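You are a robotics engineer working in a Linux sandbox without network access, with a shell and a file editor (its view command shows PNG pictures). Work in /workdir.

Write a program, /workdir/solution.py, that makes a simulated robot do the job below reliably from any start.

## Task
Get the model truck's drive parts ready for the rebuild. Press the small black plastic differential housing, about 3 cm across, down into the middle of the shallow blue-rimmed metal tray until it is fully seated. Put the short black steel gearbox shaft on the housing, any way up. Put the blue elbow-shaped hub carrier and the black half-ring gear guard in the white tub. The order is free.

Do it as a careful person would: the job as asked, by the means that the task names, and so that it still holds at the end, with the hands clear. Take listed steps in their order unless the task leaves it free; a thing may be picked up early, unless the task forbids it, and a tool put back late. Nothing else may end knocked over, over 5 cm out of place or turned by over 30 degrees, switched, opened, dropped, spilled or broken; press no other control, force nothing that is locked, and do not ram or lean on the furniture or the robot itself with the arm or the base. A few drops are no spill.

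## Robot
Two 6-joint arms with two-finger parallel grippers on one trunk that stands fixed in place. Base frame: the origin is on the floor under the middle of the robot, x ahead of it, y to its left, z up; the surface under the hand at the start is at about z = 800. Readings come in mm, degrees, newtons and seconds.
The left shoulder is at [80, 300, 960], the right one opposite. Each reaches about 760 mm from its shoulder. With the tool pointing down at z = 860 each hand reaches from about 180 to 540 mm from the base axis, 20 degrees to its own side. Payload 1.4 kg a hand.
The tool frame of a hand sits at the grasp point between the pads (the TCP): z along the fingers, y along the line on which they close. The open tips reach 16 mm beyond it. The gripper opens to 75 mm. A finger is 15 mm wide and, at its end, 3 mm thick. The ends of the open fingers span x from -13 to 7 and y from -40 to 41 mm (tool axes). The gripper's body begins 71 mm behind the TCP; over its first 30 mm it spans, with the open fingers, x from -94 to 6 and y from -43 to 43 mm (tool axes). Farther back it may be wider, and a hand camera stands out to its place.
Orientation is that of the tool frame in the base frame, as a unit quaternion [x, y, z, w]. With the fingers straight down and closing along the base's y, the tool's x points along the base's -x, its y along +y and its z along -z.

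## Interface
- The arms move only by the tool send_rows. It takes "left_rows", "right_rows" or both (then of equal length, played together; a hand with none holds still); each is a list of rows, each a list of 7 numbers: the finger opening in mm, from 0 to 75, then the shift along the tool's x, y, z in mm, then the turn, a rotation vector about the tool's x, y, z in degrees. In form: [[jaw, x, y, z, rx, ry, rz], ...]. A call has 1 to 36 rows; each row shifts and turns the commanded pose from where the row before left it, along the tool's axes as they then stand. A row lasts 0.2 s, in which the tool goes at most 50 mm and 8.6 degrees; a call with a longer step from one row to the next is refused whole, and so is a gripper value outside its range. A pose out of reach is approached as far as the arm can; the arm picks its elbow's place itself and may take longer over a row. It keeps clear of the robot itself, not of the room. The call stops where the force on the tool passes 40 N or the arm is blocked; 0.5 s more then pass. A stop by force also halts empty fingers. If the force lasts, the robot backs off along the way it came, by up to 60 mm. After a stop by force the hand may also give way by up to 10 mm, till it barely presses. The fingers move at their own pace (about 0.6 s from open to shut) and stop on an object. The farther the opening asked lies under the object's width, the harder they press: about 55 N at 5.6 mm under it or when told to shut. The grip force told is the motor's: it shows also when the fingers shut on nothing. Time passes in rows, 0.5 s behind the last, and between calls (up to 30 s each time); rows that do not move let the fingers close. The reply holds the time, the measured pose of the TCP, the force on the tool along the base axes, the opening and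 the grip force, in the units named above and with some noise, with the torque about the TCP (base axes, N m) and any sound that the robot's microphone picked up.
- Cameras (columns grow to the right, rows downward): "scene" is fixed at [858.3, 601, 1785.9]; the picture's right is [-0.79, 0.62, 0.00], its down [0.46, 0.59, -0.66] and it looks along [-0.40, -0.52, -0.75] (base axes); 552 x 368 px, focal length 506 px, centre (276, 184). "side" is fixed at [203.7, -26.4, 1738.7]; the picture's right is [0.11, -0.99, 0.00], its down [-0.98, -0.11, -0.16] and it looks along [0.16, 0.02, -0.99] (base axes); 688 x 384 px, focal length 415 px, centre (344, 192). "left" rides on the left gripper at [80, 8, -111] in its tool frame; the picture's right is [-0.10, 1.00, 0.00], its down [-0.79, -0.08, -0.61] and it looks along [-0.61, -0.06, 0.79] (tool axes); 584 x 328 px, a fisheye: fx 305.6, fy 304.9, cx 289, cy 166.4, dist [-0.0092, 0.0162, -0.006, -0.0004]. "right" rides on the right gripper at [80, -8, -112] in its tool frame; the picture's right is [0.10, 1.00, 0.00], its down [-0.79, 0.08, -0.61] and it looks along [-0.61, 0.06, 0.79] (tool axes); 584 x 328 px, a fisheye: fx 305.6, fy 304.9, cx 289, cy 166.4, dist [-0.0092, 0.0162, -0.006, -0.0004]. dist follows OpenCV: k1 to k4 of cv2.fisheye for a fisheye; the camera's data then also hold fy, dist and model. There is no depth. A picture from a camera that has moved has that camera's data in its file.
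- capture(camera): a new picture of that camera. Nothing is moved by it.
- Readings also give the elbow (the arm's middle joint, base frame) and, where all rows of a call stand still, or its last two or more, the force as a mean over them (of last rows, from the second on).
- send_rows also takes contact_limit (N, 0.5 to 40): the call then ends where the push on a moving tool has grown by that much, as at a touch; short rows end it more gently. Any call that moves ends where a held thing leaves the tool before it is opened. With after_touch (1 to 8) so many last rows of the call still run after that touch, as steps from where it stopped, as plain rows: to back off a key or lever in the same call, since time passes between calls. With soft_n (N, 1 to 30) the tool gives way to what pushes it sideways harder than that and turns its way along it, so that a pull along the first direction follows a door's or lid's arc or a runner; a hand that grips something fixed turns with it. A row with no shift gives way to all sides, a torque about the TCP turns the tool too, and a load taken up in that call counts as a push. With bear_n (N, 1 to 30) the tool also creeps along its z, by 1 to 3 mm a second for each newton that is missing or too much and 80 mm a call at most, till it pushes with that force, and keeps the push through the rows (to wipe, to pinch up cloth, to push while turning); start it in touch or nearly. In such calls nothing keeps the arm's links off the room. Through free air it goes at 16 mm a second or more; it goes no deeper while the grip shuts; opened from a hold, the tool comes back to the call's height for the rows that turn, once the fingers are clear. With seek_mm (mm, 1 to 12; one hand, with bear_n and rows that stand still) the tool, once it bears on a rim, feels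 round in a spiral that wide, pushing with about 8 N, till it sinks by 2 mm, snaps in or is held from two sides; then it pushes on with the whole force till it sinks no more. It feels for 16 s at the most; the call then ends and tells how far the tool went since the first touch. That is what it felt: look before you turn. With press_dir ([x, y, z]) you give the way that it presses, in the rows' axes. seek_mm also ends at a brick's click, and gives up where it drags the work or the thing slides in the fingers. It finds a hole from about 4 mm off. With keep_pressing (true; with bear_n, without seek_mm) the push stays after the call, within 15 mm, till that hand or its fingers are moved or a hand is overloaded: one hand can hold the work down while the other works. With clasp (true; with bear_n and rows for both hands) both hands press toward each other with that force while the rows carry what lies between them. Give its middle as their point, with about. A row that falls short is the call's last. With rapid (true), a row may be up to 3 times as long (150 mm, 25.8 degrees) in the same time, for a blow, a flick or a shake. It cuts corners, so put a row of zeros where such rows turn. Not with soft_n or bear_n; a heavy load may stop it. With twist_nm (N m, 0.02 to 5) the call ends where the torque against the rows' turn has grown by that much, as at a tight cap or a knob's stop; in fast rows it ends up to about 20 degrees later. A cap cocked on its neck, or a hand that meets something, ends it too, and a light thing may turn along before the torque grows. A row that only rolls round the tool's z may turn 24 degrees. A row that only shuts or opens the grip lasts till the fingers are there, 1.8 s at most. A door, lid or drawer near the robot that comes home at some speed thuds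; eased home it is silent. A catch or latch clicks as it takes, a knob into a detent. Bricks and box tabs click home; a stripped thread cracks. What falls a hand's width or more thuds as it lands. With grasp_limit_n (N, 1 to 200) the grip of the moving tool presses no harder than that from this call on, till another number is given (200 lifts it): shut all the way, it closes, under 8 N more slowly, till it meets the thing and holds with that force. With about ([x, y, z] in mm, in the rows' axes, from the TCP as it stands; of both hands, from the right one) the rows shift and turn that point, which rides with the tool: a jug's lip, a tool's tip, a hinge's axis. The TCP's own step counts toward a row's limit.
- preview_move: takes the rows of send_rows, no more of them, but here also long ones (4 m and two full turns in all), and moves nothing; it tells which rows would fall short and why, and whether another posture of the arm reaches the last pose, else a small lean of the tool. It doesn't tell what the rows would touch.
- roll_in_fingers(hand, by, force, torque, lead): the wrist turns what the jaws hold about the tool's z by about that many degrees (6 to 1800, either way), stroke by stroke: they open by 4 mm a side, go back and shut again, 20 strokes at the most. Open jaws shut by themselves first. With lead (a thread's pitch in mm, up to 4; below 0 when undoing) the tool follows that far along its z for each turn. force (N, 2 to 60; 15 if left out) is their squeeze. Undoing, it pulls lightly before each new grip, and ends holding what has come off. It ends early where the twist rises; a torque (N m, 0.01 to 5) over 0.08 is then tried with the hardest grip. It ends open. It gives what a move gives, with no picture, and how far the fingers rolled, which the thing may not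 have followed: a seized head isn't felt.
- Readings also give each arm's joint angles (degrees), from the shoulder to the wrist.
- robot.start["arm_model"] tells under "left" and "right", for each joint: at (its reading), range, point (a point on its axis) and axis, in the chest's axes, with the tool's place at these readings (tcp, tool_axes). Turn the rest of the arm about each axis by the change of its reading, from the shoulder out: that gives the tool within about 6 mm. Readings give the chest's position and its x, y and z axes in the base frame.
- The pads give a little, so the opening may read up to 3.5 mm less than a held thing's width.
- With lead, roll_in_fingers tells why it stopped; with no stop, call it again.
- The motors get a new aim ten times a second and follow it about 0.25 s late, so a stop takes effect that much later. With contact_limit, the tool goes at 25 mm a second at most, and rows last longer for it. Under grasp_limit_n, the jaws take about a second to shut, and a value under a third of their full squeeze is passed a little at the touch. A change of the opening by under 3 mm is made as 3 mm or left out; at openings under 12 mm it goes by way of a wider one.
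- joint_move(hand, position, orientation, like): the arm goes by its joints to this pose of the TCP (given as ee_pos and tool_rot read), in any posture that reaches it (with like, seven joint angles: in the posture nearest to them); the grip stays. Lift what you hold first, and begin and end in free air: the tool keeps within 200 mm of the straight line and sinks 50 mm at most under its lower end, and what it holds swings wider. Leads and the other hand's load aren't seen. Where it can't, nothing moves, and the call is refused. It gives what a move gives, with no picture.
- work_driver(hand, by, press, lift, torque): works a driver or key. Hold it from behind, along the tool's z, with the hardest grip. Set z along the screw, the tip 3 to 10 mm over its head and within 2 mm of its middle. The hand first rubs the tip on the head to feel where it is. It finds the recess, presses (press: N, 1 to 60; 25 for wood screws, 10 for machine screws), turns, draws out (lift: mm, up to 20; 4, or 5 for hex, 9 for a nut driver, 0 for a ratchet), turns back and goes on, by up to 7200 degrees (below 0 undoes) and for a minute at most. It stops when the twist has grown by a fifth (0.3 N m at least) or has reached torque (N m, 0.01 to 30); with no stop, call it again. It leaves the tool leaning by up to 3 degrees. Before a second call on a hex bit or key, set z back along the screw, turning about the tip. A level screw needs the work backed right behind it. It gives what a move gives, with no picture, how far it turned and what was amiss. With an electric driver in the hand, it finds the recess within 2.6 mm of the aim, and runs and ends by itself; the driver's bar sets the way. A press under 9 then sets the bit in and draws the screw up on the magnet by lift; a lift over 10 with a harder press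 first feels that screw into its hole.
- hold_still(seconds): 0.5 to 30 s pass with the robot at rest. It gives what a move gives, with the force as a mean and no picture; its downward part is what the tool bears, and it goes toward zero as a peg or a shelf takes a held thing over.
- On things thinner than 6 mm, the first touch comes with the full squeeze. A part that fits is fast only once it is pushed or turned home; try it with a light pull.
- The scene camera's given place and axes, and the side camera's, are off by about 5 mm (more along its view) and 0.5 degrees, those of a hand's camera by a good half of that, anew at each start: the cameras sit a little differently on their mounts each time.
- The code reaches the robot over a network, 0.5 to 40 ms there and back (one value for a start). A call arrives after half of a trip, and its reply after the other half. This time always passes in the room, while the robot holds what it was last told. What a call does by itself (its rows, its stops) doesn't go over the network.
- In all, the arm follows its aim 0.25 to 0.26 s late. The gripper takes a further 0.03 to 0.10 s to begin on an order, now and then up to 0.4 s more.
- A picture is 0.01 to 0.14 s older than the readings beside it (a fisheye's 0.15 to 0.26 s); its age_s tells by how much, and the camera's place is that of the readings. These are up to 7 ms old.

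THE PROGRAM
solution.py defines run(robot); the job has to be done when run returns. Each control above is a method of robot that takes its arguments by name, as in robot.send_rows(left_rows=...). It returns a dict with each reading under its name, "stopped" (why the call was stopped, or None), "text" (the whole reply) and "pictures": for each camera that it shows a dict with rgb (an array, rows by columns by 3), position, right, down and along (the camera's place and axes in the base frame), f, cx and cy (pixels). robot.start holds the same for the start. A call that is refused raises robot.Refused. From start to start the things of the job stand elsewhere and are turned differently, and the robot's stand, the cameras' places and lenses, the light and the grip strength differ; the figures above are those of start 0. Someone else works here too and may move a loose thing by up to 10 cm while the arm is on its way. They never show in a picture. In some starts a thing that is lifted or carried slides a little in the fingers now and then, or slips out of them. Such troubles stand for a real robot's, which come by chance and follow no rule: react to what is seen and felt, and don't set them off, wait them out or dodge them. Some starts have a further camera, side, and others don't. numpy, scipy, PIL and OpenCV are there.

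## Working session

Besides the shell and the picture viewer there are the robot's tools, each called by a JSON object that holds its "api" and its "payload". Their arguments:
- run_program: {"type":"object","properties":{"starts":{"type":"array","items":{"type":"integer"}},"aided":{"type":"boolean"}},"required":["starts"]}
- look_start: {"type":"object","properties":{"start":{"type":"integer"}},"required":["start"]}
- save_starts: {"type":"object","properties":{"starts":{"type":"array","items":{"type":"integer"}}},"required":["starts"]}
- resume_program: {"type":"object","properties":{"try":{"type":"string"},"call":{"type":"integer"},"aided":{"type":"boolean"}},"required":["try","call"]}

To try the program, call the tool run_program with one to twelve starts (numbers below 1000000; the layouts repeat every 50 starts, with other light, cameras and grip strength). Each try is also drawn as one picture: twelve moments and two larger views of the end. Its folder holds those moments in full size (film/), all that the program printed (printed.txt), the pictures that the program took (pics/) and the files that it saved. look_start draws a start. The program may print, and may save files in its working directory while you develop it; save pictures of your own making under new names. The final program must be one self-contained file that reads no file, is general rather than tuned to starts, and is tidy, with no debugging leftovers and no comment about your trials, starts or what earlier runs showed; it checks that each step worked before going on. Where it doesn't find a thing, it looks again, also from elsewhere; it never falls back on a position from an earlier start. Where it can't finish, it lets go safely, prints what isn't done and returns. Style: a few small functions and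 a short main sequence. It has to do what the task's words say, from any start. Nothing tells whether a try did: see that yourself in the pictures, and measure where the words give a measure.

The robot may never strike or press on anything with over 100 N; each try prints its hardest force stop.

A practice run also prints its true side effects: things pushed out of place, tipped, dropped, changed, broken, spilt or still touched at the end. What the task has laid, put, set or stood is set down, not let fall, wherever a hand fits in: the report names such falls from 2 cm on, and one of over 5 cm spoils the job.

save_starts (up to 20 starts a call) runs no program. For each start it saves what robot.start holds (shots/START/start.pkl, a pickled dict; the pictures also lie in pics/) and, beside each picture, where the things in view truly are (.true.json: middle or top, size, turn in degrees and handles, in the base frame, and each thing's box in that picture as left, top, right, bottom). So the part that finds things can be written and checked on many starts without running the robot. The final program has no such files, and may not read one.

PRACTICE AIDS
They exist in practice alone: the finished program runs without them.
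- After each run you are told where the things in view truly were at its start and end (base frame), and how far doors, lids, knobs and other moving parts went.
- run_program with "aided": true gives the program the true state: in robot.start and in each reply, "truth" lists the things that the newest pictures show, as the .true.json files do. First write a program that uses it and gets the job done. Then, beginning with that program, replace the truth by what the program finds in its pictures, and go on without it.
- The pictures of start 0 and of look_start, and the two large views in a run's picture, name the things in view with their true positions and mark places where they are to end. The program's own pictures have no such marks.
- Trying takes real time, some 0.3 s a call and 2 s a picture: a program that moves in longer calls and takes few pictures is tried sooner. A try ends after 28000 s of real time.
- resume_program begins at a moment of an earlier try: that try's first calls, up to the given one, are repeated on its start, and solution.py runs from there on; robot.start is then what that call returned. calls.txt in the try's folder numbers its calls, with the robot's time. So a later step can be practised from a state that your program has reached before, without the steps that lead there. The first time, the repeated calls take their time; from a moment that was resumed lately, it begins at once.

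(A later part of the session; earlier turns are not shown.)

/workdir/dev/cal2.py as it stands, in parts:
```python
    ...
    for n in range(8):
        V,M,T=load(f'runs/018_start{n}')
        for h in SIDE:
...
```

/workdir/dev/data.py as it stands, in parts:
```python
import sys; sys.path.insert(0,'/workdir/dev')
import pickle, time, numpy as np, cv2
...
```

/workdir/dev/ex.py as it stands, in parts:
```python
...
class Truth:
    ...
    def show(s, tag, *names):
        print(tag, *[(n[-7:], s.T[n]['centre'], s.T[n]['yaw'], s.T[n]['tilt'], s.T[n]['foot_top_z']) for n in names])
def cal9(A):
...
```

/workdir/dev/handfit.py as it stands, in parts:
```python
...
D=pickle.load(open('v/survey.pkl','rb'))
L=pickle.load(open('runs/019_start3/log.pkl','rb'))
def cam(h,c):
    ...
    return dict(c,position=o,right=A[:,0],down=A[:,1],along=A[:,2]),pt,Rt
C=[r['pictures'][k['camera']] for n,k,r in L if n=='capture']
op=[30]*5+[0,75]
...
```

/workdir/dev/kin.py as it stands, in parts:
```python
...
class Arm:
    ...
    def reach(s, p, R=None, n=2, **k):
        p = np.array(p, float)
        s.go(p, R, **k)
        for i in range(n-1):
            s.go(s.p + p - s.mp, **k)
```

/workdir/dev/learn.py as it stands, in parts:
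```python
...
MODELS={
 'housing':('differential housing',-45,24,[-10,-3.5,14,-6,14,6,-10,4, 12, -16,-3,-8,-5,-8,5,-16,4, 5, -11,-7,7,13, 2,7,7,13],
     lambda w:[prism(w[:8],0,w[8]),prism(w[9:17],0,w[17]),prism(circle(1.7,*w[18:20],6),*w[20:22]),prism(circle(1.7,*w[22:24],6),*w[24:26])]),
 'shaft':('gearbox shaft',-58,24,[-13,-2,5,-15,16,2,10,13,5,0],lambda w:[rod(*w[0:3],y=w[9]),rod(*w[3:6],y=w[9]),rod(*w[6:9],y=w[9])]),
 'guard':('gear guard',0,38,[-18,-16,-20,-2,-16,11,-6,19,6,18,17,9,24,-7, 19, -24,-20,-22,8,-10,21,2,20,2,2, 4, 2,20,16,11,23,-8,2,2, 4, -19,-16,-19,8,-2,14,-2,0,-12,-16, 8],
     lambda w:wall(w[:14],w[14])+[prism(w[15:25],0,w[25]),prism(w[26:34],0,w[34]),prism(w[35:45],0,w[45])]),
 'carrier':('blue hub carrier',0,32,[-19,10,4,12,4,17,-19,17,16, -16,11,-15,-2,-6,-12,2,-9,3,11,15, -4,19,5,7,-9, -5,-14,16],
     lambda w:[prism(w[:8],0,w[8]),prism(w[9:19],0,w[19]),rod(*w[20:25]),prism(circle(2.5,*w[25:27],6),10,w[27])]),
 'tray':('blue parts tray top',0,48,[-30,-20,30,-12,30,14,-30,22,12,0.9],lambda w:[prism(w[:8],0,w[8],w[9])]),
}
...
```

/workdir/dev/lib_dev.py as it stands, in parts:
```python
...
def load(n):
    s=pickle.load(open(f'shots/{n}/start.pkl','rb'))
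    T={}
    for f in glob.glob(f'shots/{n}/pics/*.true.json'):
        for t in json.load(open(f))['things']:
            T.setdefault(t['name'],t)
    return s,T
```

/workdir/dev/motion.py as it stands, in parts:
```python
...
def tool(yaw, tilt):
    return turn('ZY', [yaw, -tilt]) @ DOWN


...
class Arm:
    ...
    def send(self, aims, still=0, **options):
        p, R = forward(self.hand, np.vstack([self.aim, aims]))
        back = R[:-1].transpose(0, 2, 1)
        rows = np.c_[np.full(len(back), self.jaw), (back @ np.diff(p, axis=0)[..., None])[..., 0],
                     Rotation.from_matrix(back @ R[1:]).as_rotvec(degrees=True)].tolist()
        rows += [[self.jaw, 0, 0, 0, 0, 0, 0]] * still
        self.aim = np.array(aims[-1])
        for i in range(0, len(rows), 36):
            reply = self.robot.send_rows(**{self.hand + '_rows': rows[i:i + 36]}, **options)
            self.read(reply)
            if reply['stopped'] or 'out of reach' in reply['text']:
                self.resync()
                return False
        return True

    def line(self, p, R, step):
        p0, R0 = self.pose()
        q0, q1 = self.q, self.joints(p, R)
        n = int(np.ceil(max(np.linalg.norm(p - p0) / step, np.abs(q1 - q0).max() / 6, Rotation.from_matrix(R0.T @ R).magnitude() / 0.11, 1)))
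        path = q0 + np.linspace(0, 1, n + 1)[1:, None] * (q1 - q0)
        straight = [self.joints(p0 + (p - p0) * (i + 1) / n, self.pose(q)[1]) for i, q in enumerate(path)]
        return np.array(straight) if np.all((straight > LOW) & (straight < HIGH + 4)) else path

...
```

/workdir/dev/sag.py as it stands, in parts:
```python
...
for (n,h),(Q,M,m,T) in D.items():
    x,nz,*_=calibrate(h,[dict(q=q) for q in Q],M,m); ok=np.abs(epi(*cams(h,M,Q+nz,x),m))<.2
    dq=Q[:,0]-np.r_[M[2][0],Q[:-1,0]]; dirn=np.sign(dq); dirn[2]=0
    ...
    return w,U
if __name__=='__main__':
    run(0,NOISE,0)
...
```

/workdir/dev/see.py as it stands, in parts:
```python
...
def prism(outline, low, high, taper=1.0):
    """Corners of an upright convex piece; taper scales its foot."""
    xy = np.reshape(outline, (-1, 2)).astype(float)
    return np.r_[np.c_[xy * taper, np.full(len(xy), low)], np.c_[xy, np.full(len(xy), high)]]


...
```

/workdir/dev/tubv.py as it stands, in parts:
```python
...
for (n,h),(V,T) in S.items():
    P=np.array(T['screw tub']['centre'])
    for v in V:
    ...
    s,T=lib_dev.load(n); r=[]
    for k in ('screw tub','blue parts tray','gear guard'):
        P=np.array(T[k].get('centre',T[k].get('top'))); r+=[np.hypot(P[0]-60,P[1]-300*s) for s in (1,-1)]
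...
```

View /workdir/v/a.png

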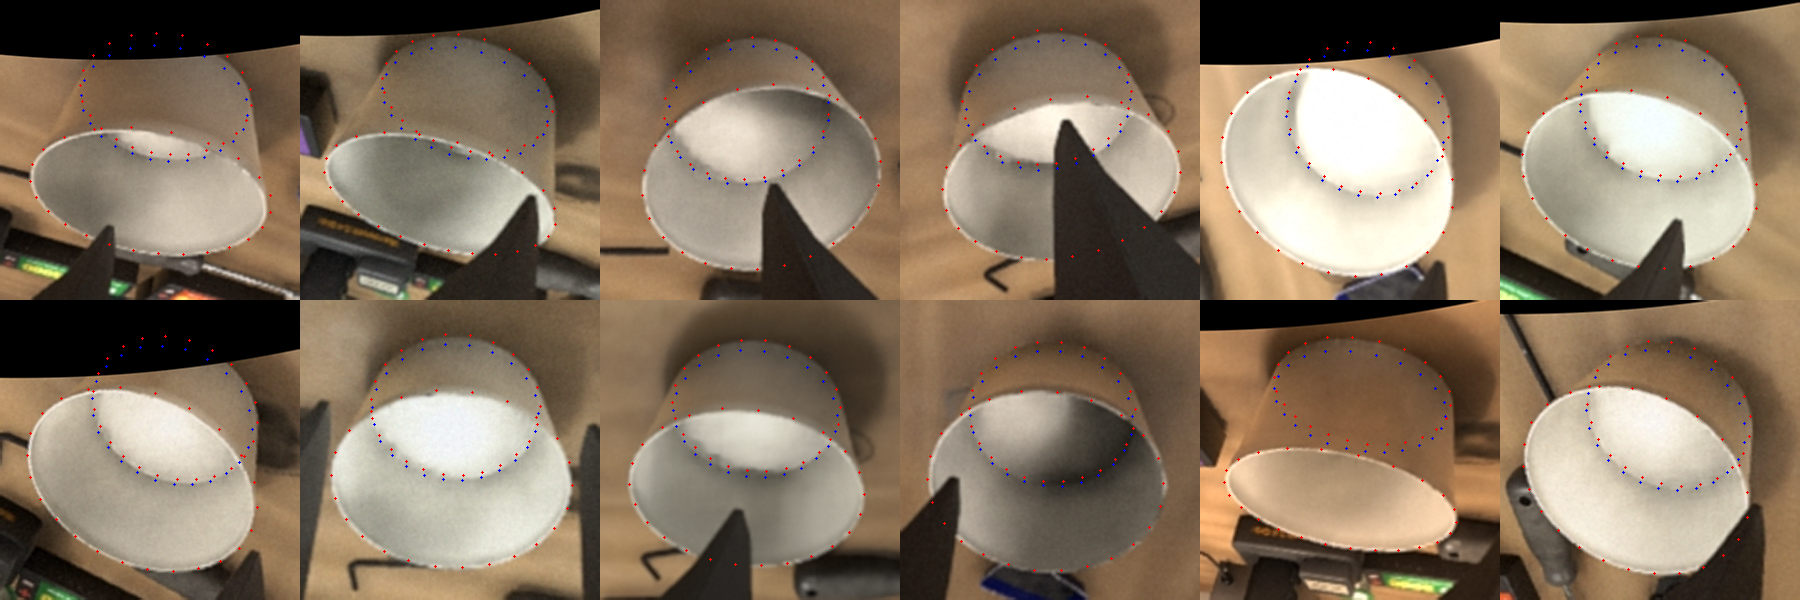

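```bash
cd /workdir; mkdir -p src; cat > src/a_base.py <<'E'
"""Seats the differential housing in the tray, lays the shaft on it and puts the hub carrier and gear guard in the tub.

Each arm first calibrates itself from the pictures of its hand camera. Things are found by fitting their outlines.
Lengths are in mm and angles in degrees. A thing's pose is (x, y, z of its foot, yaw); a hand's is (position, axes).
"""
from collections import namedtuple

import cv2
import numpy as np
from scipy.optimize import least_squares
from scipy.spatial.transform import Rotation

TABLE = 800.0
X, Y, Z = range(3)
UP = np.array([0.0, 0.0, 1.0])


class Setback(Exception):
    """A step did not go as planned and has to be planned anew."""


# ---------------------------------------------------------------- shapes

def turn(axis, degrees):
    a, i, j = np.radians(degrees), (axis + 1) % 3, (axis + 2) % 3
    R = np.zeros(np.shape(a) + (3, 3))
    R[..., axis, axis] = 1
    R[..., i, i] = R[..., j, j] = np.cos(a)
    R[..., j, i], R[..., i, j] = np.sin(a), -np.sin(a)
    return R


def apply(R, v):
    return (R @ np.asarray(v, float)[..., None])[..., 0]


def wrap(degrees):
    return (degrees + 180) % 360 - 180


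def ramp(value, zero, one):
    return np.clip((value - zero) / (one - zero), 0, 1)


def grid(*axes):
    return np.stack(np.meshgrid(*axes, indexing='ij'), -1).reshape(-1, len(axes)).astype(float)


def arc(radius, x=0.0, y=0.0, angles=range(0, 360, 45)):
    return np.c_[x + radius * np.cos(np.radians(angles)), y + radius * np.sin(np.radians(angles))]


def prism(outline, low, high, taper=1.0):
    """Corners of an upright convex piece; taper scales its foot."""
    xy = np.reshape(outline, (-1, 2)).astype(float)
    return np.r_[np.c_[xy * taper, np.full(len(xy), low)], np.c_[xy, np.full(len(xy), high)]]


def rod(start, end, radius, y, z):
    return prism(arc(radius, y, z), start, end)[:, [2, 0, 1]]


def wall(line, high, thick, taper=1.0):
    return [prism(np.r_[arc(thick / 2, *a), arc(thick / 2, *b)][::2], 0, high, taper) for a, b in zip(line, line[1:])]


def placed(pieces, pose):
    R = turn(Z, pose[3])
    return [piece @ R.T + pose[:3] for piece in pieces]


def compose(pose, local):
    """The poses that are given relative to another pose."""
    local = np.asarray(local, float)
    return np.concatenate([pose[..., :3] + apply(turn(Z, pose[..., 3]), local[..., :3]), pose[..., 3:] + local[..., 3:]], -1)


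def relative(pose, origin):
    return np.r_[turn(Z, -origin[3]) @ (pose[:3] - origin[:3]), wrap(pose[3] - origin[3])]


TRAY_RIM = np.reshape([-33, -27.5, 31, -14, 33.5, -10, 35, 18.5, 31.5, 21.5, -33, 22.5, -36.5, 19, -36, -24], (-1, 2))
TUB_RIM = arc(57, angles=range(0, 360, 15))
TRAY_FLOOR, TUB_FLOOR, TUB_FLOOR_RADIUS = 2.0, 7.0, 47.0
OUTLINES = {
    'tub': [prism(TUB_RIM, 66, 67)],
    'tray': [prism(TRAY_RIM, 0, 13, 0.9)],
    'carrier': [prism([-21, 8, 5.5, 10, 5.5, 17.5, -19, 17], 0, 17), rod(-3.5, 18, 8, -9, 7.5),
                prism([-17.5, 11, -17.5, -4, -7, -13.5, 7, -9, 3.5, 11], 0, 15), prism(arc(2.5, -7.5, -15.5), 10, 16)],
    'guard': wall(arc(20, 4, -4.5, np.linspace(-16, 213, 8)), 19, 2.2) + [
        prism([-25, -21, -21, 9.5, -11, 19, 1, 20, 4, -0.5], 0, 6), prism([3, 19.5, 16, 11, 22, -10, 0, 0], 0, 9.5)],
    'housing': [prism([-10.4, -5.4, 14.5, -5.6, 10.8, 7.7, -10.4, 3.8], 0, 12), prism(arc(1.7, -10.3, -8.3), 5, 12),
                prism([-15.9, -2.9, -7.7, -4.8, -3, 8, -14.7, 5.8], 0, 5), prism(arc(1.7, 2.5, 7.6), 0, 11.5)],
    'shaft': [rod(-13.2, -3.4, 5, 0, 5), rod(-15.3, 15.8, 2, 0, 5), rod(9.3, 12.1, 3.8, 0, 6)],
}
SOLIDS = dict(OUTLINES, tub=wall(np.r_[TUB_RIM, TUB_RIM[:1]], 67, 3, 0.86),
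              tray=wall(np.r_[TRAY_RIM, TRAY_RIM[:1]] * 0.96, 13, 3, 0.9))
RADIUS = {name: max(np.hypot(*piece[:, :2].T).max() for piece in pieces) for name, pieces in OUTLINES.items()}

# A finger's sections along the tool's z: how far back it reaches along x, and how thick it is.
FINGER = np.array([(-68, -82, 34), (-50, -72, 25), (-32, -41, 16), (-12, -24, 8), (4, -12, 4), (16, -1, 2)])
BOXES = np.array([[(-94, -45, -260), (1, 45, -61)], [(0, -16, -129), (74, 16, -113)], [(74, -24, -135), (106, 24, -102)]])
TIP = np.array([2.5, 0.0, 13.0])


def hand_pieces(opening):
    """Both fingers and the gripper's body, in tool axes."""
    h = opening / 2
    return [np.array([(x, side * y, z) for z, back, thick in pair for x in (back, 6) for y in (h, h + thick)])
            for pair in zip(FINGER, FINGER[1:]) for side in (1, -1)] + [grid(*BOXES[0].T)]


def edge_points(pieces):
    """Points a few millimetres apart along the edges of the pieces."""
    points = [np.linspace(piece, np.roll(piece, 1, 0), 12).reshape(-1, 3) for piece in pieces]
    points = np.vstack(points)
    return points[np.unique((points / 5).round(), axis=0, return_index=True)[1]]


E
cat > src/b_arm.py <<'E'
# ---------------------------------------------------------------- arms

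SIDE = {'left': 1, 'right': -1}
LINKS, WRIST_TO_TCP = np.array([264.0, 252.3, 73.8]), np.array([44.0, 0.0, 166.5])
LOW, HIGH = np.array([-100, -20, 14, -68, -78, -112]), np.array([100, 150, 152, 98, 78, 112])
FRICTION = np.array([0.2, 0.6, 0.45, 0.4, 0.25, 0.3])
STIFFNESS = np.array([80, 80, 80, 10, 10, 10]) * 1000.0
HAND_WEIGHT_AT = np.array([-40.0, 0.0, -117.0])
FLEX, PLAY = np.array([0, 12, 3, 23, 0, 0]) * 1e-4, np.array([0.13, 0, 0, 0.12, 0.24, 0.14])


def shoulder(hand):
    return np.array([60.0, 300.0 * SIDE[hand], 960.0])


def forward(hand, q):
    """The tool's pose at these angles of the joints: swing, lift, bend, pitch, wave, roll."""
    swing, lift, bend, pitch, wave, roll = np.moveaxis(q, -1, 0)
    slopes = np.radians(np.stack([lift, lift - bend, lift - bend - pitch], -1))
    wrist = np.stack([20 + np.cos(slopes) @ LINKS, 0 * swing, np.sin(slopes) @ LINKS], -1)
    R = turn(Z, swing) @ turn(Y, bend + pitch - lift) @ turn(Z, wave) @ turn(Y, 90) @ turn(Z, roll)
    return shoulder(hand) + apply(turn(Z, swing), wrist) + R @ WRIST_TO_TCP, R


def inverse(hand, p, R):
    """The joint angles for a pose; out of reach, the arm is straight."""
    w = p - R @ WRIST_TO_TCP - shoulder(hand)
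    swing = np.arctan2(w[..., 1], w[..., 0])
    L = turn(Z, -np.degrees(swing)) @ R
    dip, (a, b, c) = np.arctan2(L[..., 2, 2], L[..., 0, 2]), LINKS
    r, z = np.hypot(w[..., 0], w[..., 1]) - 20 - c * np.cos(dip), w[..., 2] - c * np.sin(dip)
    bend = np.arccos(np.clip((r * r + z * z - a * a - b * b) / (2 * a * b), -1, 1))
    lift = np.arctan2(z, r) + np.arctan2(b * np.sin(bend), a + b * np.cos(bend))
    unrolled = L[..., 0, :] * np.sin(dip)[..., None] - L[..., 2, :] * np.cos(dip)[..., None]
    roll = np.arctan2(-unrolled[..., 1], unrolled[..., 0])
    return np.degrees(np.stack([swing, lift, bend, lift - bend - dip, np.arcsin(L[..., 1, 2]), roll], -1))


def levers(hand, q, point):
    """How far a point of the tool rises for a radian of each joint."""
    p, R = forward(hand, q[..., None, :] + np.eye(7, 6, -1) * 0.01)
    height = (p + R @ point)[..., 2]
    return (height[..., 1:] - height[..., :1]) / np.radians(0.01)


def sag(hand, q):
    """What the hand's weight adds to the joints' readings by flex and play."""
    lever = levers(hand, q, HAND_WEIGHT_AT)
    return -lever * FLEX - np.tanh(lever / 8) * PLAY


def pointing(point, heading, tilt):
    """The tool's pose with the fingertips at a point, leaning by tilt towards the heading."""
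    R = turn(Z, heading) @ turn(Y, 180 - tilt)
    return point - R @ TIP, R


class Arm:
    """One arm: its calibrated kinematics, and moves that allow for the friction of its soft joints."""

    def __init__(self, robot, hand):
        self.robot, self.hand = robot, hand
        self.offset, self.shift, self.slack = np.zeros(6), np.zeros(3), np.zeros(6)
        self.jaw, self.load, self.q = 75.0, None, None
        self.read(robot.start)
        self.reset_aim()
        (p, R), picture = forward(hand, self.q), robot.start['pictures'][hand]
        self.lens = R.T @ (picture['position'] - p)
        self.lens_axes = R.T @ np.transpose([picture[key] for key in ('right', 'down', 'along')])

    def read(self, reply):
        q = inverse(self.hand, np.array(reply[self.hand + '_ee_pos']),
                    Rotation.from_quat(reply[self.hand + '_tool_rot']).as_matrix())
        if self.q is not None:
            self.slack[0] = np.clip(self.slack[0] + self.q[0] - q[0], -PLAY[0], PLAY[0])
        self.q, self.opening = q, reply[self.hand + '_opening']

    def reset_aim(self):
        self.aim, self.lag = self.q.copy(), np.array([-FRICTION, FRICTION])

    def pose(self, q=None):
        q = (self.q if q is None else q) + self.offset + self.slack
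        p, R = forward(self.hand, q + sag(self.hand, q))
        return p + self.shift, R

    def joints(self, p, R):
        q = inverse(self.hand, p - self.shift, R)
        return q - sag(self.hand, q) - self.offset - self.slack

    def margin(self, p, R):
        """Degrees left to the nearest joint limit."""
        q = inverse(self.hand, p - self.shift, R) - self.offset
        return np.minimum(q - LOW, HIGH - q).min(-1)

    def raised(self, p, height):
        """A point above another, drawn in towards the shoulder so that it stays within reach."""
        inward = (shoulder(self.hand) - p) * [1, 1, 0]
        height = np.asarray(height, float)[..., None]
        return p + height * UP + height ** 2 / 400 * inward / np.linalg.norm(inward, axis=-1, keepdims=True)

    def send(self, aims, still=0, **options):
        p, R = forward(self.hand, np.vstack([self.aim, aims]))
        back = R[:-1].transpose(0, 2, 1)
        rows = np.c_[np.full(len(back), self.jaw), apply(back, np.diff(p, axis=0)),
                     Rotation.from_matrix(back @ R[1:]).as_rotvec(degrees=True)].tolist()
        rows += [[self.jaw, 0, 0, 0, 0, 0, 0]] * still
        self.aim = np.array(aims[-1])
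        for i in range(0, len(rows), 36):
            reply = self.robot.send_rows(**{self.hand + '_rows': rows[i:i + 36]}, **options)
            self.read(reply)
            if reply['stopped'] or 'out of reach' in reply['text']:
                self.reset_aim()
                raise Setback(f"the {self.hand} arm stopped: {reply['stopped'] or 'out of reach'}")

    def between(self, start, end, step):
        """Joint angles from start to end, in steps that a row allows."""
        p, R = forward(self.hand, np.linspace(start, end, 11))
        angle = np.degrees(Rotation.from_matrix(R[:-1].transpose(0, 2, 1) @ R[1:]).magnitude().max())
        count = np.ceil(10 * max(np.linalg.norm(np.diff(p, axis=0), axis=1).max() / step, angle / 6, 0.01))
        return np.linspace(start, end, int(count) + 1)[1:]

    def follow(self, targets, step=35, still=0):
        """Passes through joint targets, aiming ahead of each joint by the lag that it last showed."""
        targets = np.clip(targets, LOW - 3, HIGH + 3)
        path = np.vstack([self.between(a, b, step) for a, b in zip([self.q, *targets], targets)])
        lag, last, way, aims = self.aim - self.q, self.q, np.zeros(6, int), []
        for q in path:
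            going = np.abs(q - last) > 0.06
            way = np.where(going, np.sign(q - last), way).astype(int)
            lag = np.where(going, self.lag[(way > 0) * 1, range(6)], lag)
            last = np.where(going, q, last)
            aims.append(last + lag)
        self.send(aims, still)
        for j in np.flatnonzero(way):
            self.lag[int(way[j] > 0), j] = np.clip(self.aim[j] - self.q[j], -2.5, 2.5)

    def straight(self, p, R, step=8, still=0):
        count = int(np.linalg.norm(p - self.pose()[0]) / 20) + 1
        self.follow(self.joints(np.linspace(self.pose()[0], p, count + 1)[1:], R), step, still)

    def settle(self, p, R, tolerance):
        for _ in range(8):
            if np.linalg.norm(self.pose()[0] - p) < tolerance:
                break
            self.send([self.aim + np.clip(0.7 * (self.joints(p, R) - self.q), -1, 1)])

    def grip(self, jaw, **options):
        self.jaw = float(jaw)
        self.send([self.aim], still=2, **options)

    def look(self):
        return View(self, self.robot.capture(camera=self.hand)['pictures'][self.hand])


E
cat > src/c_see.py <<'E'
# ---------------------------------------------------------------- pictures

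def blur(image, sigma):
    return cv2.GaussianBlur(image, (0, 0), sigma)


class View:
    """A hand camera's picture, with the camera's place and maps of what is not bare wood."""

    def __init__(self, arm, picture):
        self.picture, self.hand, self.q = picture, arm.hand, arm.q + arm.slack
        self.aim(arm, *arm.pose())
        hand = [piece @ self.tool[1].T + self.tool[0] for piece in hand_pieces(arm.opening)]
        self.free = 1 - self.paint(hand, 3)
        self.maps = self.colour_maps()

    def aim(self, arm, p, R):
        self.tool, self.at, self.axes = (p, R), p + R @ arm.lens, R @ arm.lens_axes

    def lens_curve(self, angle):
        return np.polyval([*self.picture['dist'][::-1], 1], np.minimum(angle ** 2, 1.5))

    def pixels(self, points):
        c, v = self.picture, (points - self.at) @ self.axes
        r = np.hypot(v[..., 0], v[..., 1]) + 1e-9
        angle = np.arctan2(r, v[..., 2])
        uv = v[..., :2] * (angle * self.lens_curve(angle) / r)[..., None]
        return (uv * [c['f'], c['fy']] + [c['cx'], c['cy']]).astype(np.float32)

    def rays(self, pixels):
        """Directions in the camera's own axes."""
        c = self.picture
        uv = (pixels - [c['cx'], c['cy']]) / [c['f'], c['fy']]
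        r = np.hypot(*uv.T) + 1e-9
        angle = r / self.lens_curve(r / self.lens_curve(r))
        return np.c_[uv * (np.sin(angle) / r)[:, None], np.cos(angle)]

    def paint(self, pieces, border=0):
        mask = np.zeros(self.picture['rgb'].shape[:2], np.float32)
        for piece in pieces:
            if ((piece - self.at) @ self.axes[:, 2]).max() > 0:
                outline = self.pixels((piece[:, None] + piece).reshape(-1, 3) / 2)
                cv2.fillConvexPoly(mask, cv2.convexHull(outline.round().astype(np.int32)), 1)
        return cv2.dilate(mask, np.ones((2 * border + 1,) * 2))

    def colour_maps(self):
        rgb = self.picture['rgb'].astype(np.float32) + 1
        red, blue, soft = rgb[..., 0], rgb[..., 2], blur(rgb, 1.5)
        warmth = soft[..., 0] / soft[..., 2]
        grey = np.median(warmth[self.free == 0])
        wood = np.median(soft[(warmth > 1.2 * grey) & (warmth < 1.8 * grey)], axis=0)
        bare = (np.abs(warmth * wood[2] / wood[0] - 1) < 0.18) & (soft[..., 0] > 0.45 * wood[0])
        bare = cv2.erode(bare.astype(np.float32), np.ones((5, 5)))[..., None]
        ground = (blur(rgb * bare, 6) + 0.01 * wood) / (blur(bare, 6)[..., None] + 0.01)
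        tint = 3 * red - 2 * blue * ground[..., 0] / ground[..., 2]
        cover = np.maximum(ramp(red / ground[..., 0], 0.78, 0.3), ramp(tint / blur(red, 0.8), 0.7, 0.15))
        blueness = ramp(tint / wood[0], -0.15, -0.6)
        return {'cover': cover, 'blue': blueness, 'white': cover * (1 - blueness) * ramp(blue / wood[2], 0.75, 1.2), 'light': rgb.max(2)}

    def evidence(self, name, things):
        """Where the picture could show this thing, and how far the other things let each pixel count."""
        seen, hidden = self.maps['white' if name == 'tub' else 'cover'].copy(), []
        for other, pose in things.items():
            if other != name:
                hidden += placed(SOLIDS[other], pose)
        free = self.free * (1 - self.paint(hidden, 2))
        if name not in ('tub', 'tray') and 'tray' in things:
            floor = self.paint(placed(OUTLINES['tray'], things['tray'])) * free > 0
            if floor.sum() > 50:
                light = self.maps['light'][floor]
                seen[floor] = ramp(light / np.percentile(light, 75), 0.75, 0.45)
        return np.dstack([seen, free])

    def sample(self, image, points):
        return cv2.remap(image, self.pixels(points), None, cv2.INTER_LINEAR)


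class Patch:
    """An undistorted cut-out of a view's evidence around a point."""

    def __init__(self, view, evidence, centre, radius):
        distance = np.linalg.norm(centre - view.at)
        along = (centre - view.at) / distance
        right = np.cross(view.axes[:, 1], along)
        right /= np.linalg.norm(right)
        self.at, self.axes = view.at, np.c_[right, np.cross(along, right), along]
        self.f = min(view.picture['f'], 45 * distance / radius)
        self.half = int(radius * self.f / distance)
        v, u = np.mgrid[-self.half:self.half + 1, -self.half:self.half + 1] / self.f
        self.points = view.at + np.dstack([u, v, np.ones_like(u)]) @ self.axes.T
        self.seen, self.free = np.moveaxis(view.sample(evidence, self.points), -1, 0)

    def draw(self, pieces):
        size = 2 * self.half + 1
        image = np.zeros((4 * size, 4 * size), np.uint8)
        for piece in pieces:
            v = (piece - self.at) @ self.axes
            uv = (v[:, :2] / np.maximum(v[:, 2:], 10) * self.f + self.half) * 4 + 1.5
            cv2.fillConvexPoly(image, cv2.convexHull((uv * 16).astype(np.int32)), 255, shift=4)
        return blur(cv2.resize(image, (size, size), interpolation=cv2.INTER_AREA).astype(np.float32) / 255, 0.9)

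    def compare(self, pieces):
        """The mismatch on and around the drawn pieces as a share of their area, and the share that is in sight."""
        drawn = self.draw(pieces)
        near = cv2.dilate((drawn > 0.5).astype(np.uint8), np.ones((self.half // 3 | 1,) * 2))
        area = (drawn * self.free).sum() + 1
        return ((drawn - self.seen) ** 2 * self.free * near).sum() / area, area / (drawn.sum() + 1)


def patches(shown, name, pose, count):
    """Cut-outs from the nearest views that have the thing in sight; shown pairs views with their evidence."""
    pieces, chosen = placed(OUTLINES[name], pose), []
    centre = np.vstack(pieces).mean(0)
    for view, evidence in sorted(shown, key=lambda pair: np.linalg.norm(pair[0].at - centre)):
        patch = Patch(view, evidence, centre, RADIUS[name] * 1.2 + 8)
        if patch.compare(pieces)[1] > 0.45:
            chosen.append(patch)
        if len(chosen) == count:
            break
    return chosen


def mismatch(cutouts, name, pose):
    return [patch.compare(placed(OUTLINES[name], pose))[0] for patch in cutouts]


def fit(cutouts, name, start, spread=(10, 10, 2, 30)):
    """The pose near the start at which the thing's outline matches the cut-outs best."""
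    def misfit(pose):
        pieces = placed(OUTLINES[name], pose)
        return np.concatenate([((p.draw(pieces) - p.seen) * p.free).ravel() for p in cutouts] + [(pose - start) / spread])
    pose = np.array(start, float)
    for _ in range(12):
        J = np.array([(misfit(pose + d) - misfit(pose - d)) / (2 * d.sum()) for d in np.diag([0.4, 0.4, 0.4, 1.5])])
        step = np.linalg.solve(J @ J.T, -J @ misfit(pose))
        pose += 1.3 * step
        if np.abs(step).max() < 0.1:
            break
    return pose


def mosaic(shown, points):
    """The evidence of all views at these points, nearer views counting more."""
    total, weights = 0, 1e-3
    for view, evidence in shown:
        seen, free = np.moveaxis(view.sample(evidence, points), -1, 0)
        weight = free * (300 / np.linalg.norm(points - view.at, axis=-1)) ** 4
        total, weights = total + weight * seen, weights + weight
    return total / weights


def search(views, name, things):
    """Looks for a thing all over the work area. Gives its pose, or None."""
    shown = [(view, view.evidence(name, things)) for view in views]
    height = np.vstack(OUTLINES[name])[:, 2].mean()
    points = grid(np.arange(140, 790, 3), np.arange(-360, 360, 3), [TABLE + height]).reshape(-1, 240, 3)
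    picture = mosaic(shown, points)
    blobs = blur(picture, RADIUS[name] / 8) - blur(picture, RADIUS[name] / 3.5)
    peaks = (blobs == cv2.dilate(blobs, np.ones((9, 9)))) & (blobs > 0.04)
    guesses = []
    for x, y, _ in points[peaks][np.argsort(-blobs[peaks])[:25]]:
        cutouts = patches(shown, name, np.array([x, y, TABLE, 0]), 3)
        for yaw in range(0, 360, 360 if name == 'tub' else 30) if cutouts else ():
            pose = compose(np.array([x, y, TABLE, yaw]), [*-BLOB_MIDDLE.get(name, np.zeros(2)), 0, 0])
            guesses.append((np.mean(mismatch(cutouts, name, pose)), pose, cutouts))
    found = []
    for _, pose, cutouts in sorted(guesses, key=lambda guess: guess[0])[:6]:
        pose = fit(cutouts, name, pose)
        found.append((np.mean(mismatch(cutouts, name, pose)), pose))
    score, pose = min(found, key=lambda pair: pair[0], default=(1, None))
    TRACE('search', name, sorted(found, key=lambda pair: pair[0]))
    return fit(patches(shown, name, pose, 6), name, pose) if score < MATCH[name] else None


BLOB_MIDDLE = {'shaft': np.array([-7.0, 0.0]), 'guard': np.array([-4.0, 6.0]), 'carrier': np.array([-4.0, 0.0])}
MATCH = {'tub': 0.3, 'tray': 0.15, 'carrier': 0.15, 'guard': 0.2, 'housing': 0.2, 'shaft': 0.3}


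# ---------------------------------------------------------------- calibration

# Likely errors of the six joints' zeros, and of the camera's turn and place on the hand; and of a single reading.
PRIOR = np.array([0.01, 0.3, 0.3, 4, 4, 4, 0.3, 0.3, 0.3, 2.5, 2.5, 2.5])
JITTER = np.array([0.07, 0.03, 0.03, 0.05, 0.1, 0.05])


def feature_pairs(views):
    """Features seen in two views: the numbers of both views, and the rays from both."""
    sift, features, pairs = cv2.SIFT_create(contrastThreshold=0.02), [], []
    for view in views:
        grey = (255 * (cv2.cvtColor(view.picture['rgb'], cv2.COLOR_RGB2GRAY) / 255) ** 0.7).astype(np.uint8)
        keys, marks = sift.detectAndCompute(grey, cv2.erode(view.free.astype(np.uint8), np.ones((15, 15))))
        features.append((view.rays(np.array([key.pt for key in keys]) - 0.25), np.sqrt(marks / marks.sum(1, keepdims=True))))
    for a, (rays_a, marks_a) in enumerate(features):
        for b, (rays_b, marks_b) in enumerate(features[:a]):
            likeness = marks_a @ marks_b.T
            best, (second, first) = likeness.argmax(1), np.partition(likeness, -2, 1)[:, -2:].T
            good = (1 - first < 0.56 * (1 - second)) & (likeness.argmax(0)[best] == np.arange(len(best)))
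            pairs.append(np.c_[np.tile([a, b], (good.sum(), 1)), rays_a[good], rays_b[best[good]]])
    return np.vstack(pairs)


def crossing(pairs, at, axes):
    """The angle by which the two rays of each pair miss each other, and the point where they come closest."""
    a, b = pairs[:, :2].astype(int).T
    u, v, base = apply(axes[a], pairs[:, 2:5]), apply(axes[b], pairs[:, 5:]), at[b] - at[a]
    m, n, normal = np.cross(base, u), np.cross(base, v), np.cross(u, v)
    miss = np.degrees((m * v).sum(1) / np.sqrt((m * m + n * n).sum(1)))
    return miss, at[a] + u * ((n * normal).sum(1) / ((normal * normal).sum(1) + 1e-9))[:, None]


def calibrate(arm, views, home):
    """Finds the joint zeros and camera mount that make the views agree. Gives the points that they share."""
    readings, lens, lens_axes = np.array([view.q for view in views]), arm.lens, arm.lens_axes
    pairs, arm.slack = feature_pairs(views), np.zeros(6)

    def cameras(unknowns):
        errors = unknowns[:12] * PRIOR
        arm.offset, arm.lens = errors[:6], lens + errors[9:]
        arm.lens_axes = Rotation.from_rotvec(errors[6:9], degrees=True).as_matrix() @ lens_axes
        arm.shift = forward(arm.hand, home)[0] - forward(arm.hand, home + arm.offset)[0]
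        p, R = arm.pose(readings + np.resize(unknowns[12:], readings.shape) * JITTER)
        return p + R @ arm.lens, R @ arm.lens_axes

    def cost(unknowns, scale):
        miss = crossing(pairs, *cameras(unknowns))[0] / scale
        return np.r_[np.sign(miss) * np.sqrt(2 * np.log1p(miss ** 2 / 2)), unknowns]

    unknowns = np.zeros(12)
    for scale in (2, 0.7, 0.25):
        unknowns = least_squares(cost, unknowns, args=(scale,), method='lm', ftol=1e-4).x
    pairs = pairs[np.abs(crossing(pairs, *cameras(unknowns))[0]) < 0.8]
    unknowns = least_squares(cost, np.r_[unknowns, np.zeros(readings.size)], args=(0.08,), method='lm', ftol=1e-4).x
    at, axes = cameras(unknowns)
    for view, view.at, view.axes in zip(views, at, axes):
        pass
    miss, points = crossing(pairs, at, axes)
    TRACE('calibrate', arm.hand, (unknowns[:12] * PRIOR).round(2), (np.abs(miss) < 0.15).sum())
    return points[np.abs(miss) < 0.15]


E
cat > dev/build.py <<'E'
import glob
open('/workdir/dev/core.py','w').write(''.join(open(f).read() for f in sorted(glob.glob('/workdir/src/*.py'))))
E
cat > dev/t_find.py <<'E'
import sys; sys.path.insert(0,'/workdir/dev')
import build, core, pickle, time
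from core import *
np.set_printoptions(suppress=True,linewidth=220)
TN={'tub':('screw tub',0),'tray':('blue parts tray top',0),'carrier':('blue hub carrier',0),'guard':('gear guard',0),'housing':('differential housing',-45),'shaft':('gearbox shaft',-58)}
def truth(r):
    T={t['name']+(' top' if 'top' in t else ''):t for t in r['truth']}; out={}
    for k,(n,dy) in TN.items():
        if n in T: t=T[n]; P=t.get('centre',t.get('top')); out[k]=np.array([P[0],P[1],t['foot_top_z'][0] if 'centre' in t else P[2]-2,t['yaw']+dy])
    return out
class R: pass
def replay(run):
    L=pickle.load(open(run+'/log.pkl','rb')); r=R(); r.start=L[0][2]; arms={h:Arm(r,h) for h in SIDE}; home={h:arms[h].q for h in SIDE}; V={h:[] for h in SIDE}
    for n,k,rep in L:
        if n=='send_rows':
            for a in arms.values(): a.read(rep)
        if n=='capture' and k['camera'] in SIDE: h=k['camera']; V[h].append(View(arms[h],rep['pictures'][h]))
    return arms,home,V,truth(r.start)
def tr(k,*a):
    if k=='search': S.append([(round(s,2),p) for s,p in a[1]])
core.TRACE=tr
if __name__=='__main__':
  for n in range(8):
    arms,home,V,T=replay(f'runs/018_start{n}')
    for h in SIDE:
        t0=time.time(); calibrate(arms[h],V[h],home[h]); t1=time.time(); things={}; s=''
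        for name in OUTLINES:
            S=[]; p=search(V[h],name,things)
            other=[sc for sc,q in S[0] if np.hypot(*(q-T[name])[:2])>12]; flip=[sc for sc,q in S[0] if np.hypot(*(q-T[name])[:2])<=12 and abs(wrap(q[3]-T[name][3]))>30]
            if p is None: s+=f'{name[:4]} NONE {S[0][:1]}|'; continue
            things[name]=p; e=p-T[name]
            s+='%s %.2f/%s/%s %4.1f %4.1f %4.1f %3d|'%(name[:4],S[0][0][0],'%.2f'%min(flip) if flip and name!='tub' else '-','%.2f'%min(other) if other else '-',*e[:3],wrap(e[3]) if name!='tub' else 0)
        print(n,h[0],s,round(t1-t0,1),round(time.time()-t1,1))
E
python dev/t_find.py
```

```text
0 l tub 0.09/-/0.31 -2.6  0.3 -3.7   0|tray 0.02/0.13/0.30 -3.0 -0.6 -2.8   0|carr 0.04/0.15/0.49 -4.2 -0.5 -2.3   0|guar 0.04/0.43/0.43 -1.9 -0.4 -4.6   0|hous 0.05/-/0.09 -3.3  0.3 -0.7  -1|shaf 0.11/-/0.28 -3.1 -0.2 -3.2  -4| 0.8 3.0
0 r tub NONE [(np.float32(0.39), array([129.05247113, -70.02314129, 808.25752317,  -1.17701365]))]|tray 0.01/0.13/- -0.3 -1.9 -3.0   0|carr 0.04/0.21/0.16 -1.5 -0.1 -2.7   0|guar 0.04/0.41/0.44  1.3 -0.9 -4.7   0|hous 0.03/0.12/0.07 -0.5  0.6 -1.4  -1|shaf 0.04/-/0.36 -0.4  0.4 -3.6  -3| 0.8 2.8
1 l tub 0.07/-/0.32  2.0  2.2 -5.0   0|tray 0.01/0.10/0.28 -1.4  1.8 -4.0   1|carr 0.03/0.23/0.21 -0.2  0.4 -2.5   0|guar 0.05/0.41/0.35 -1.5  3.1 -4.7   0|hous 0.06/-/0.14 -1.7  1.2 -2.8   0|shaf 0.06/-/0.27  0.3  1.3 -3.0  -2| 0.7 2.8
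1 r tub 0.14/-/0.31 -1.5  0.1 -4.0   0|tray 0.11/-/0.11 -9.6 -138.2 13.3  96|carr 0.03/0.17/0.11 -2.4 -0.6 -1.1   0|guar 0.03/0.25/0.37 -0.2  0.7 -6.4   0|hous 0.10/-/0.10 233.3 -475.0 -5.0 -148|shaf 0.06/-/0.32 -1.4  0.5 -1.4  -5| 0.6 2.9
2 l tub 0.03/-/0.41 -1.0  0.4 -3.7   0|tray 0.00/-/0.00 11.1 -145.9 -0.1  77|carr NONE [(np.float32(0.15), array([216.85575442,  29.33153801, 799.96285308, 136.11635864]))]|guar NONE [(np.float32(0.2), array([565.06842897, 177.98765456, 793.83372829,  95.05100457]))]|hous 0.04/0.14/0.16 -1.9  0.9 -2.9  -1|shaf 0.07/-/0.22 -1.6  0.9 -1.2  -2| 0.8 2.5
2 r tub 0.04/-/0.41 -2.7  1.7 -2.6   0|tray 0.01/0.11/0.13 -5.0  1.7 -2.0   0|carr 0.14/-/0.14 433.1 -341.7 -7.9 -83|guar NONE [(np.float32(0.31), array([637.93443932, -57.82962977, 803.10591007, 262.0634169 ]))]|hous 0.02/0.13/0.29 -5.9  3.0 -1.5  -1|shaf 0.07/-/0.29 -4.2  0.1 -0.8  -3| 0.8 2.9
3 l tub 0.14/-/0.34  0.9  0.2 -5.4   0|tray 0.01/0.10/0.21  0.4  0.2 -5.2   0|carr 0.04/0.19/0.16 -0.5 -2.2 -1.0  -1|guar 0.04/-/0.15  0.4  0.4 -6.4   0|hous 0.05/-/0.10 -1.0 -0.6 -1.8   0|shaf 0.08/-/0.31 -0.0 -0.2 -1.5  -2| 0.7 2.9
3 r tub 0.27/-/0.33 -1.8  1.5 -5.2   0|tray 0.03/-/0.03  3.0 -249.1 11.6 -136|carr 0.03/0.12/- -2.3 -0.4 -0.2   0|guar 0.04/-/0.29 -3.3  1.7 -6.1  -2|hous 0.04/-/0.08 -2.6  0.8 -1.4   0|shaf 0.08/-/0.29 -1.6  0.5 -1.7  -3| 0.7 2.8
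4 l tub 0.04/-/0.26  4.6  1.4 -3.6   0|tray 0.01/0.08/0.26  1.7  2.8 -5.1   0|carr 0.04/0.19/0.31  3.1  0.7 -1.8   1|guar 0.03/0.37/0.40  2.3  2.2 -5.7   1|hous 0.05/-/0.10  3.0 -0.2 -2.7   0|shaf 0.08/-/0.28  3.5  0.3 -4.7  -2| 0.8 2.7
4 r tub 0.05/-/0.42 -1.8  2.4 -2.0   0|tray NONE [(np.float32(0.18), array([ 523.76529478, -150.57565406,  815.2515648 ,   75.94376125]))]|carr 0.03/0.18/- -1.2  4.1 -0.1  -1|guar NONE [(np.float32(0.35), array([688.99381351, -55.70104731, 803.89270056, 259.04879381]))]|hous 0.07/0.19/0.23 -2.0  2.4 -0.4   0|shaf 0.08/-/0.35 -1.8  2.5 -3.7  -4| 1.0 2.9
5 l tub 0.08/-/0.26  3.5  2.6 -5.7   0|tray 0.02/0.12/0.33  0.1  0.4 -4.8   1|carr 0.04/0.19/0.24  2.9 -2.1 -2.2   0|guar 0.05/0.43/0.35  0.7  2.0 -7.2   0|hous 0.05/0.20/0.10  0.3 -1.1 -1.0   0|shaf 0.04/-/0.30  2.5  0.7 -3.4  -1| 0.8 2.9
5 r tub 0.14/-/0.42 -1.0 -0.3 -4.2   0|tray 0.05/0.12/0.05 49.8 -212.7 12.0 -131|carr 0.04/0.20/0.20 -1.0  0.2 -0.5   0|guar 0.06/0.40/0.37  0.3 -0.4 -5.6  -1|hous 0.04/-/0.11  0.2  0.9  0.9  -1|shaf 0.08/-/0.25 -1.8  1.0 -2.7  -3| 0.7 3.0
6 l tub 0.15/-/0.30 -2.1 -1.5 -7.8   0|tray 0.02/0.10/0.05 -2.3 -1.4 -9.7   0|carr 0.04/0.14/0.13 -2.4 -1.2 -4.4   0|guar 0.03/0.41/0.25 -1.4  0.5 -10.4  -1|hous 0.06/0.19/0.21 -4.2  0.3 -4.5  -1|shaf 0.06/-/0.18 -4.2 -2.3 -4.7  -3| 1.1 2.9
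6 r tub NONE [(np.float32(0.4), array([576.48876209, -76.59301479, 796.36631847,  10.86055763]))]|tray 0.01/0.13/0.33 -3.8  0.5 -3.1   0|carr 0.03/-/0.13 -1.1  1.3 -2.3  -1|guar 0.03/0.27/0.34 -2.6  2.2 -4.3   0|hous 0.03/0.11/0.10 -2.4  1.7 -2.6   0|shaf 0.26/-/0.26 323.2 217.8  6.6 162| 0.8 2.8
7 l tub 0.10/-/0.27  0.9 -2.2 -3.9   0|tray 0.01/0.13/0.29 -1.4 -0.9 -2.4   1|carr 0.03/0.10/0.16 -1.0 -1.9 -0.5   1|guar 0.05/0.38/0.44 -1.5  0.2 -4.9   0|hous 0.03/0.17/0.19 -1.5 -0.3 -0.5   0|shaf 0.05/-/0.17 -1.0 -0.8 -1.8  -4| 0.8 2.8
7 r tub 0.30/-/0.30 -420.8 119.8  2.4   0|tray 0.02/0.11/0.18 -0.5 -1.2 -3.0   0|carr 0.04/0.18/0.16 -1.1 -1.4 -1.9   0|guar 0.03/-/0.39 -0.2  0.3 -5.5   0|hous 0.07/-/0.07 293.9 -510.6 -3.0  35|shaf 0.06/0.35/0.36 -0.9 -0.6 -3.6  -3| 0.7 2.8
```

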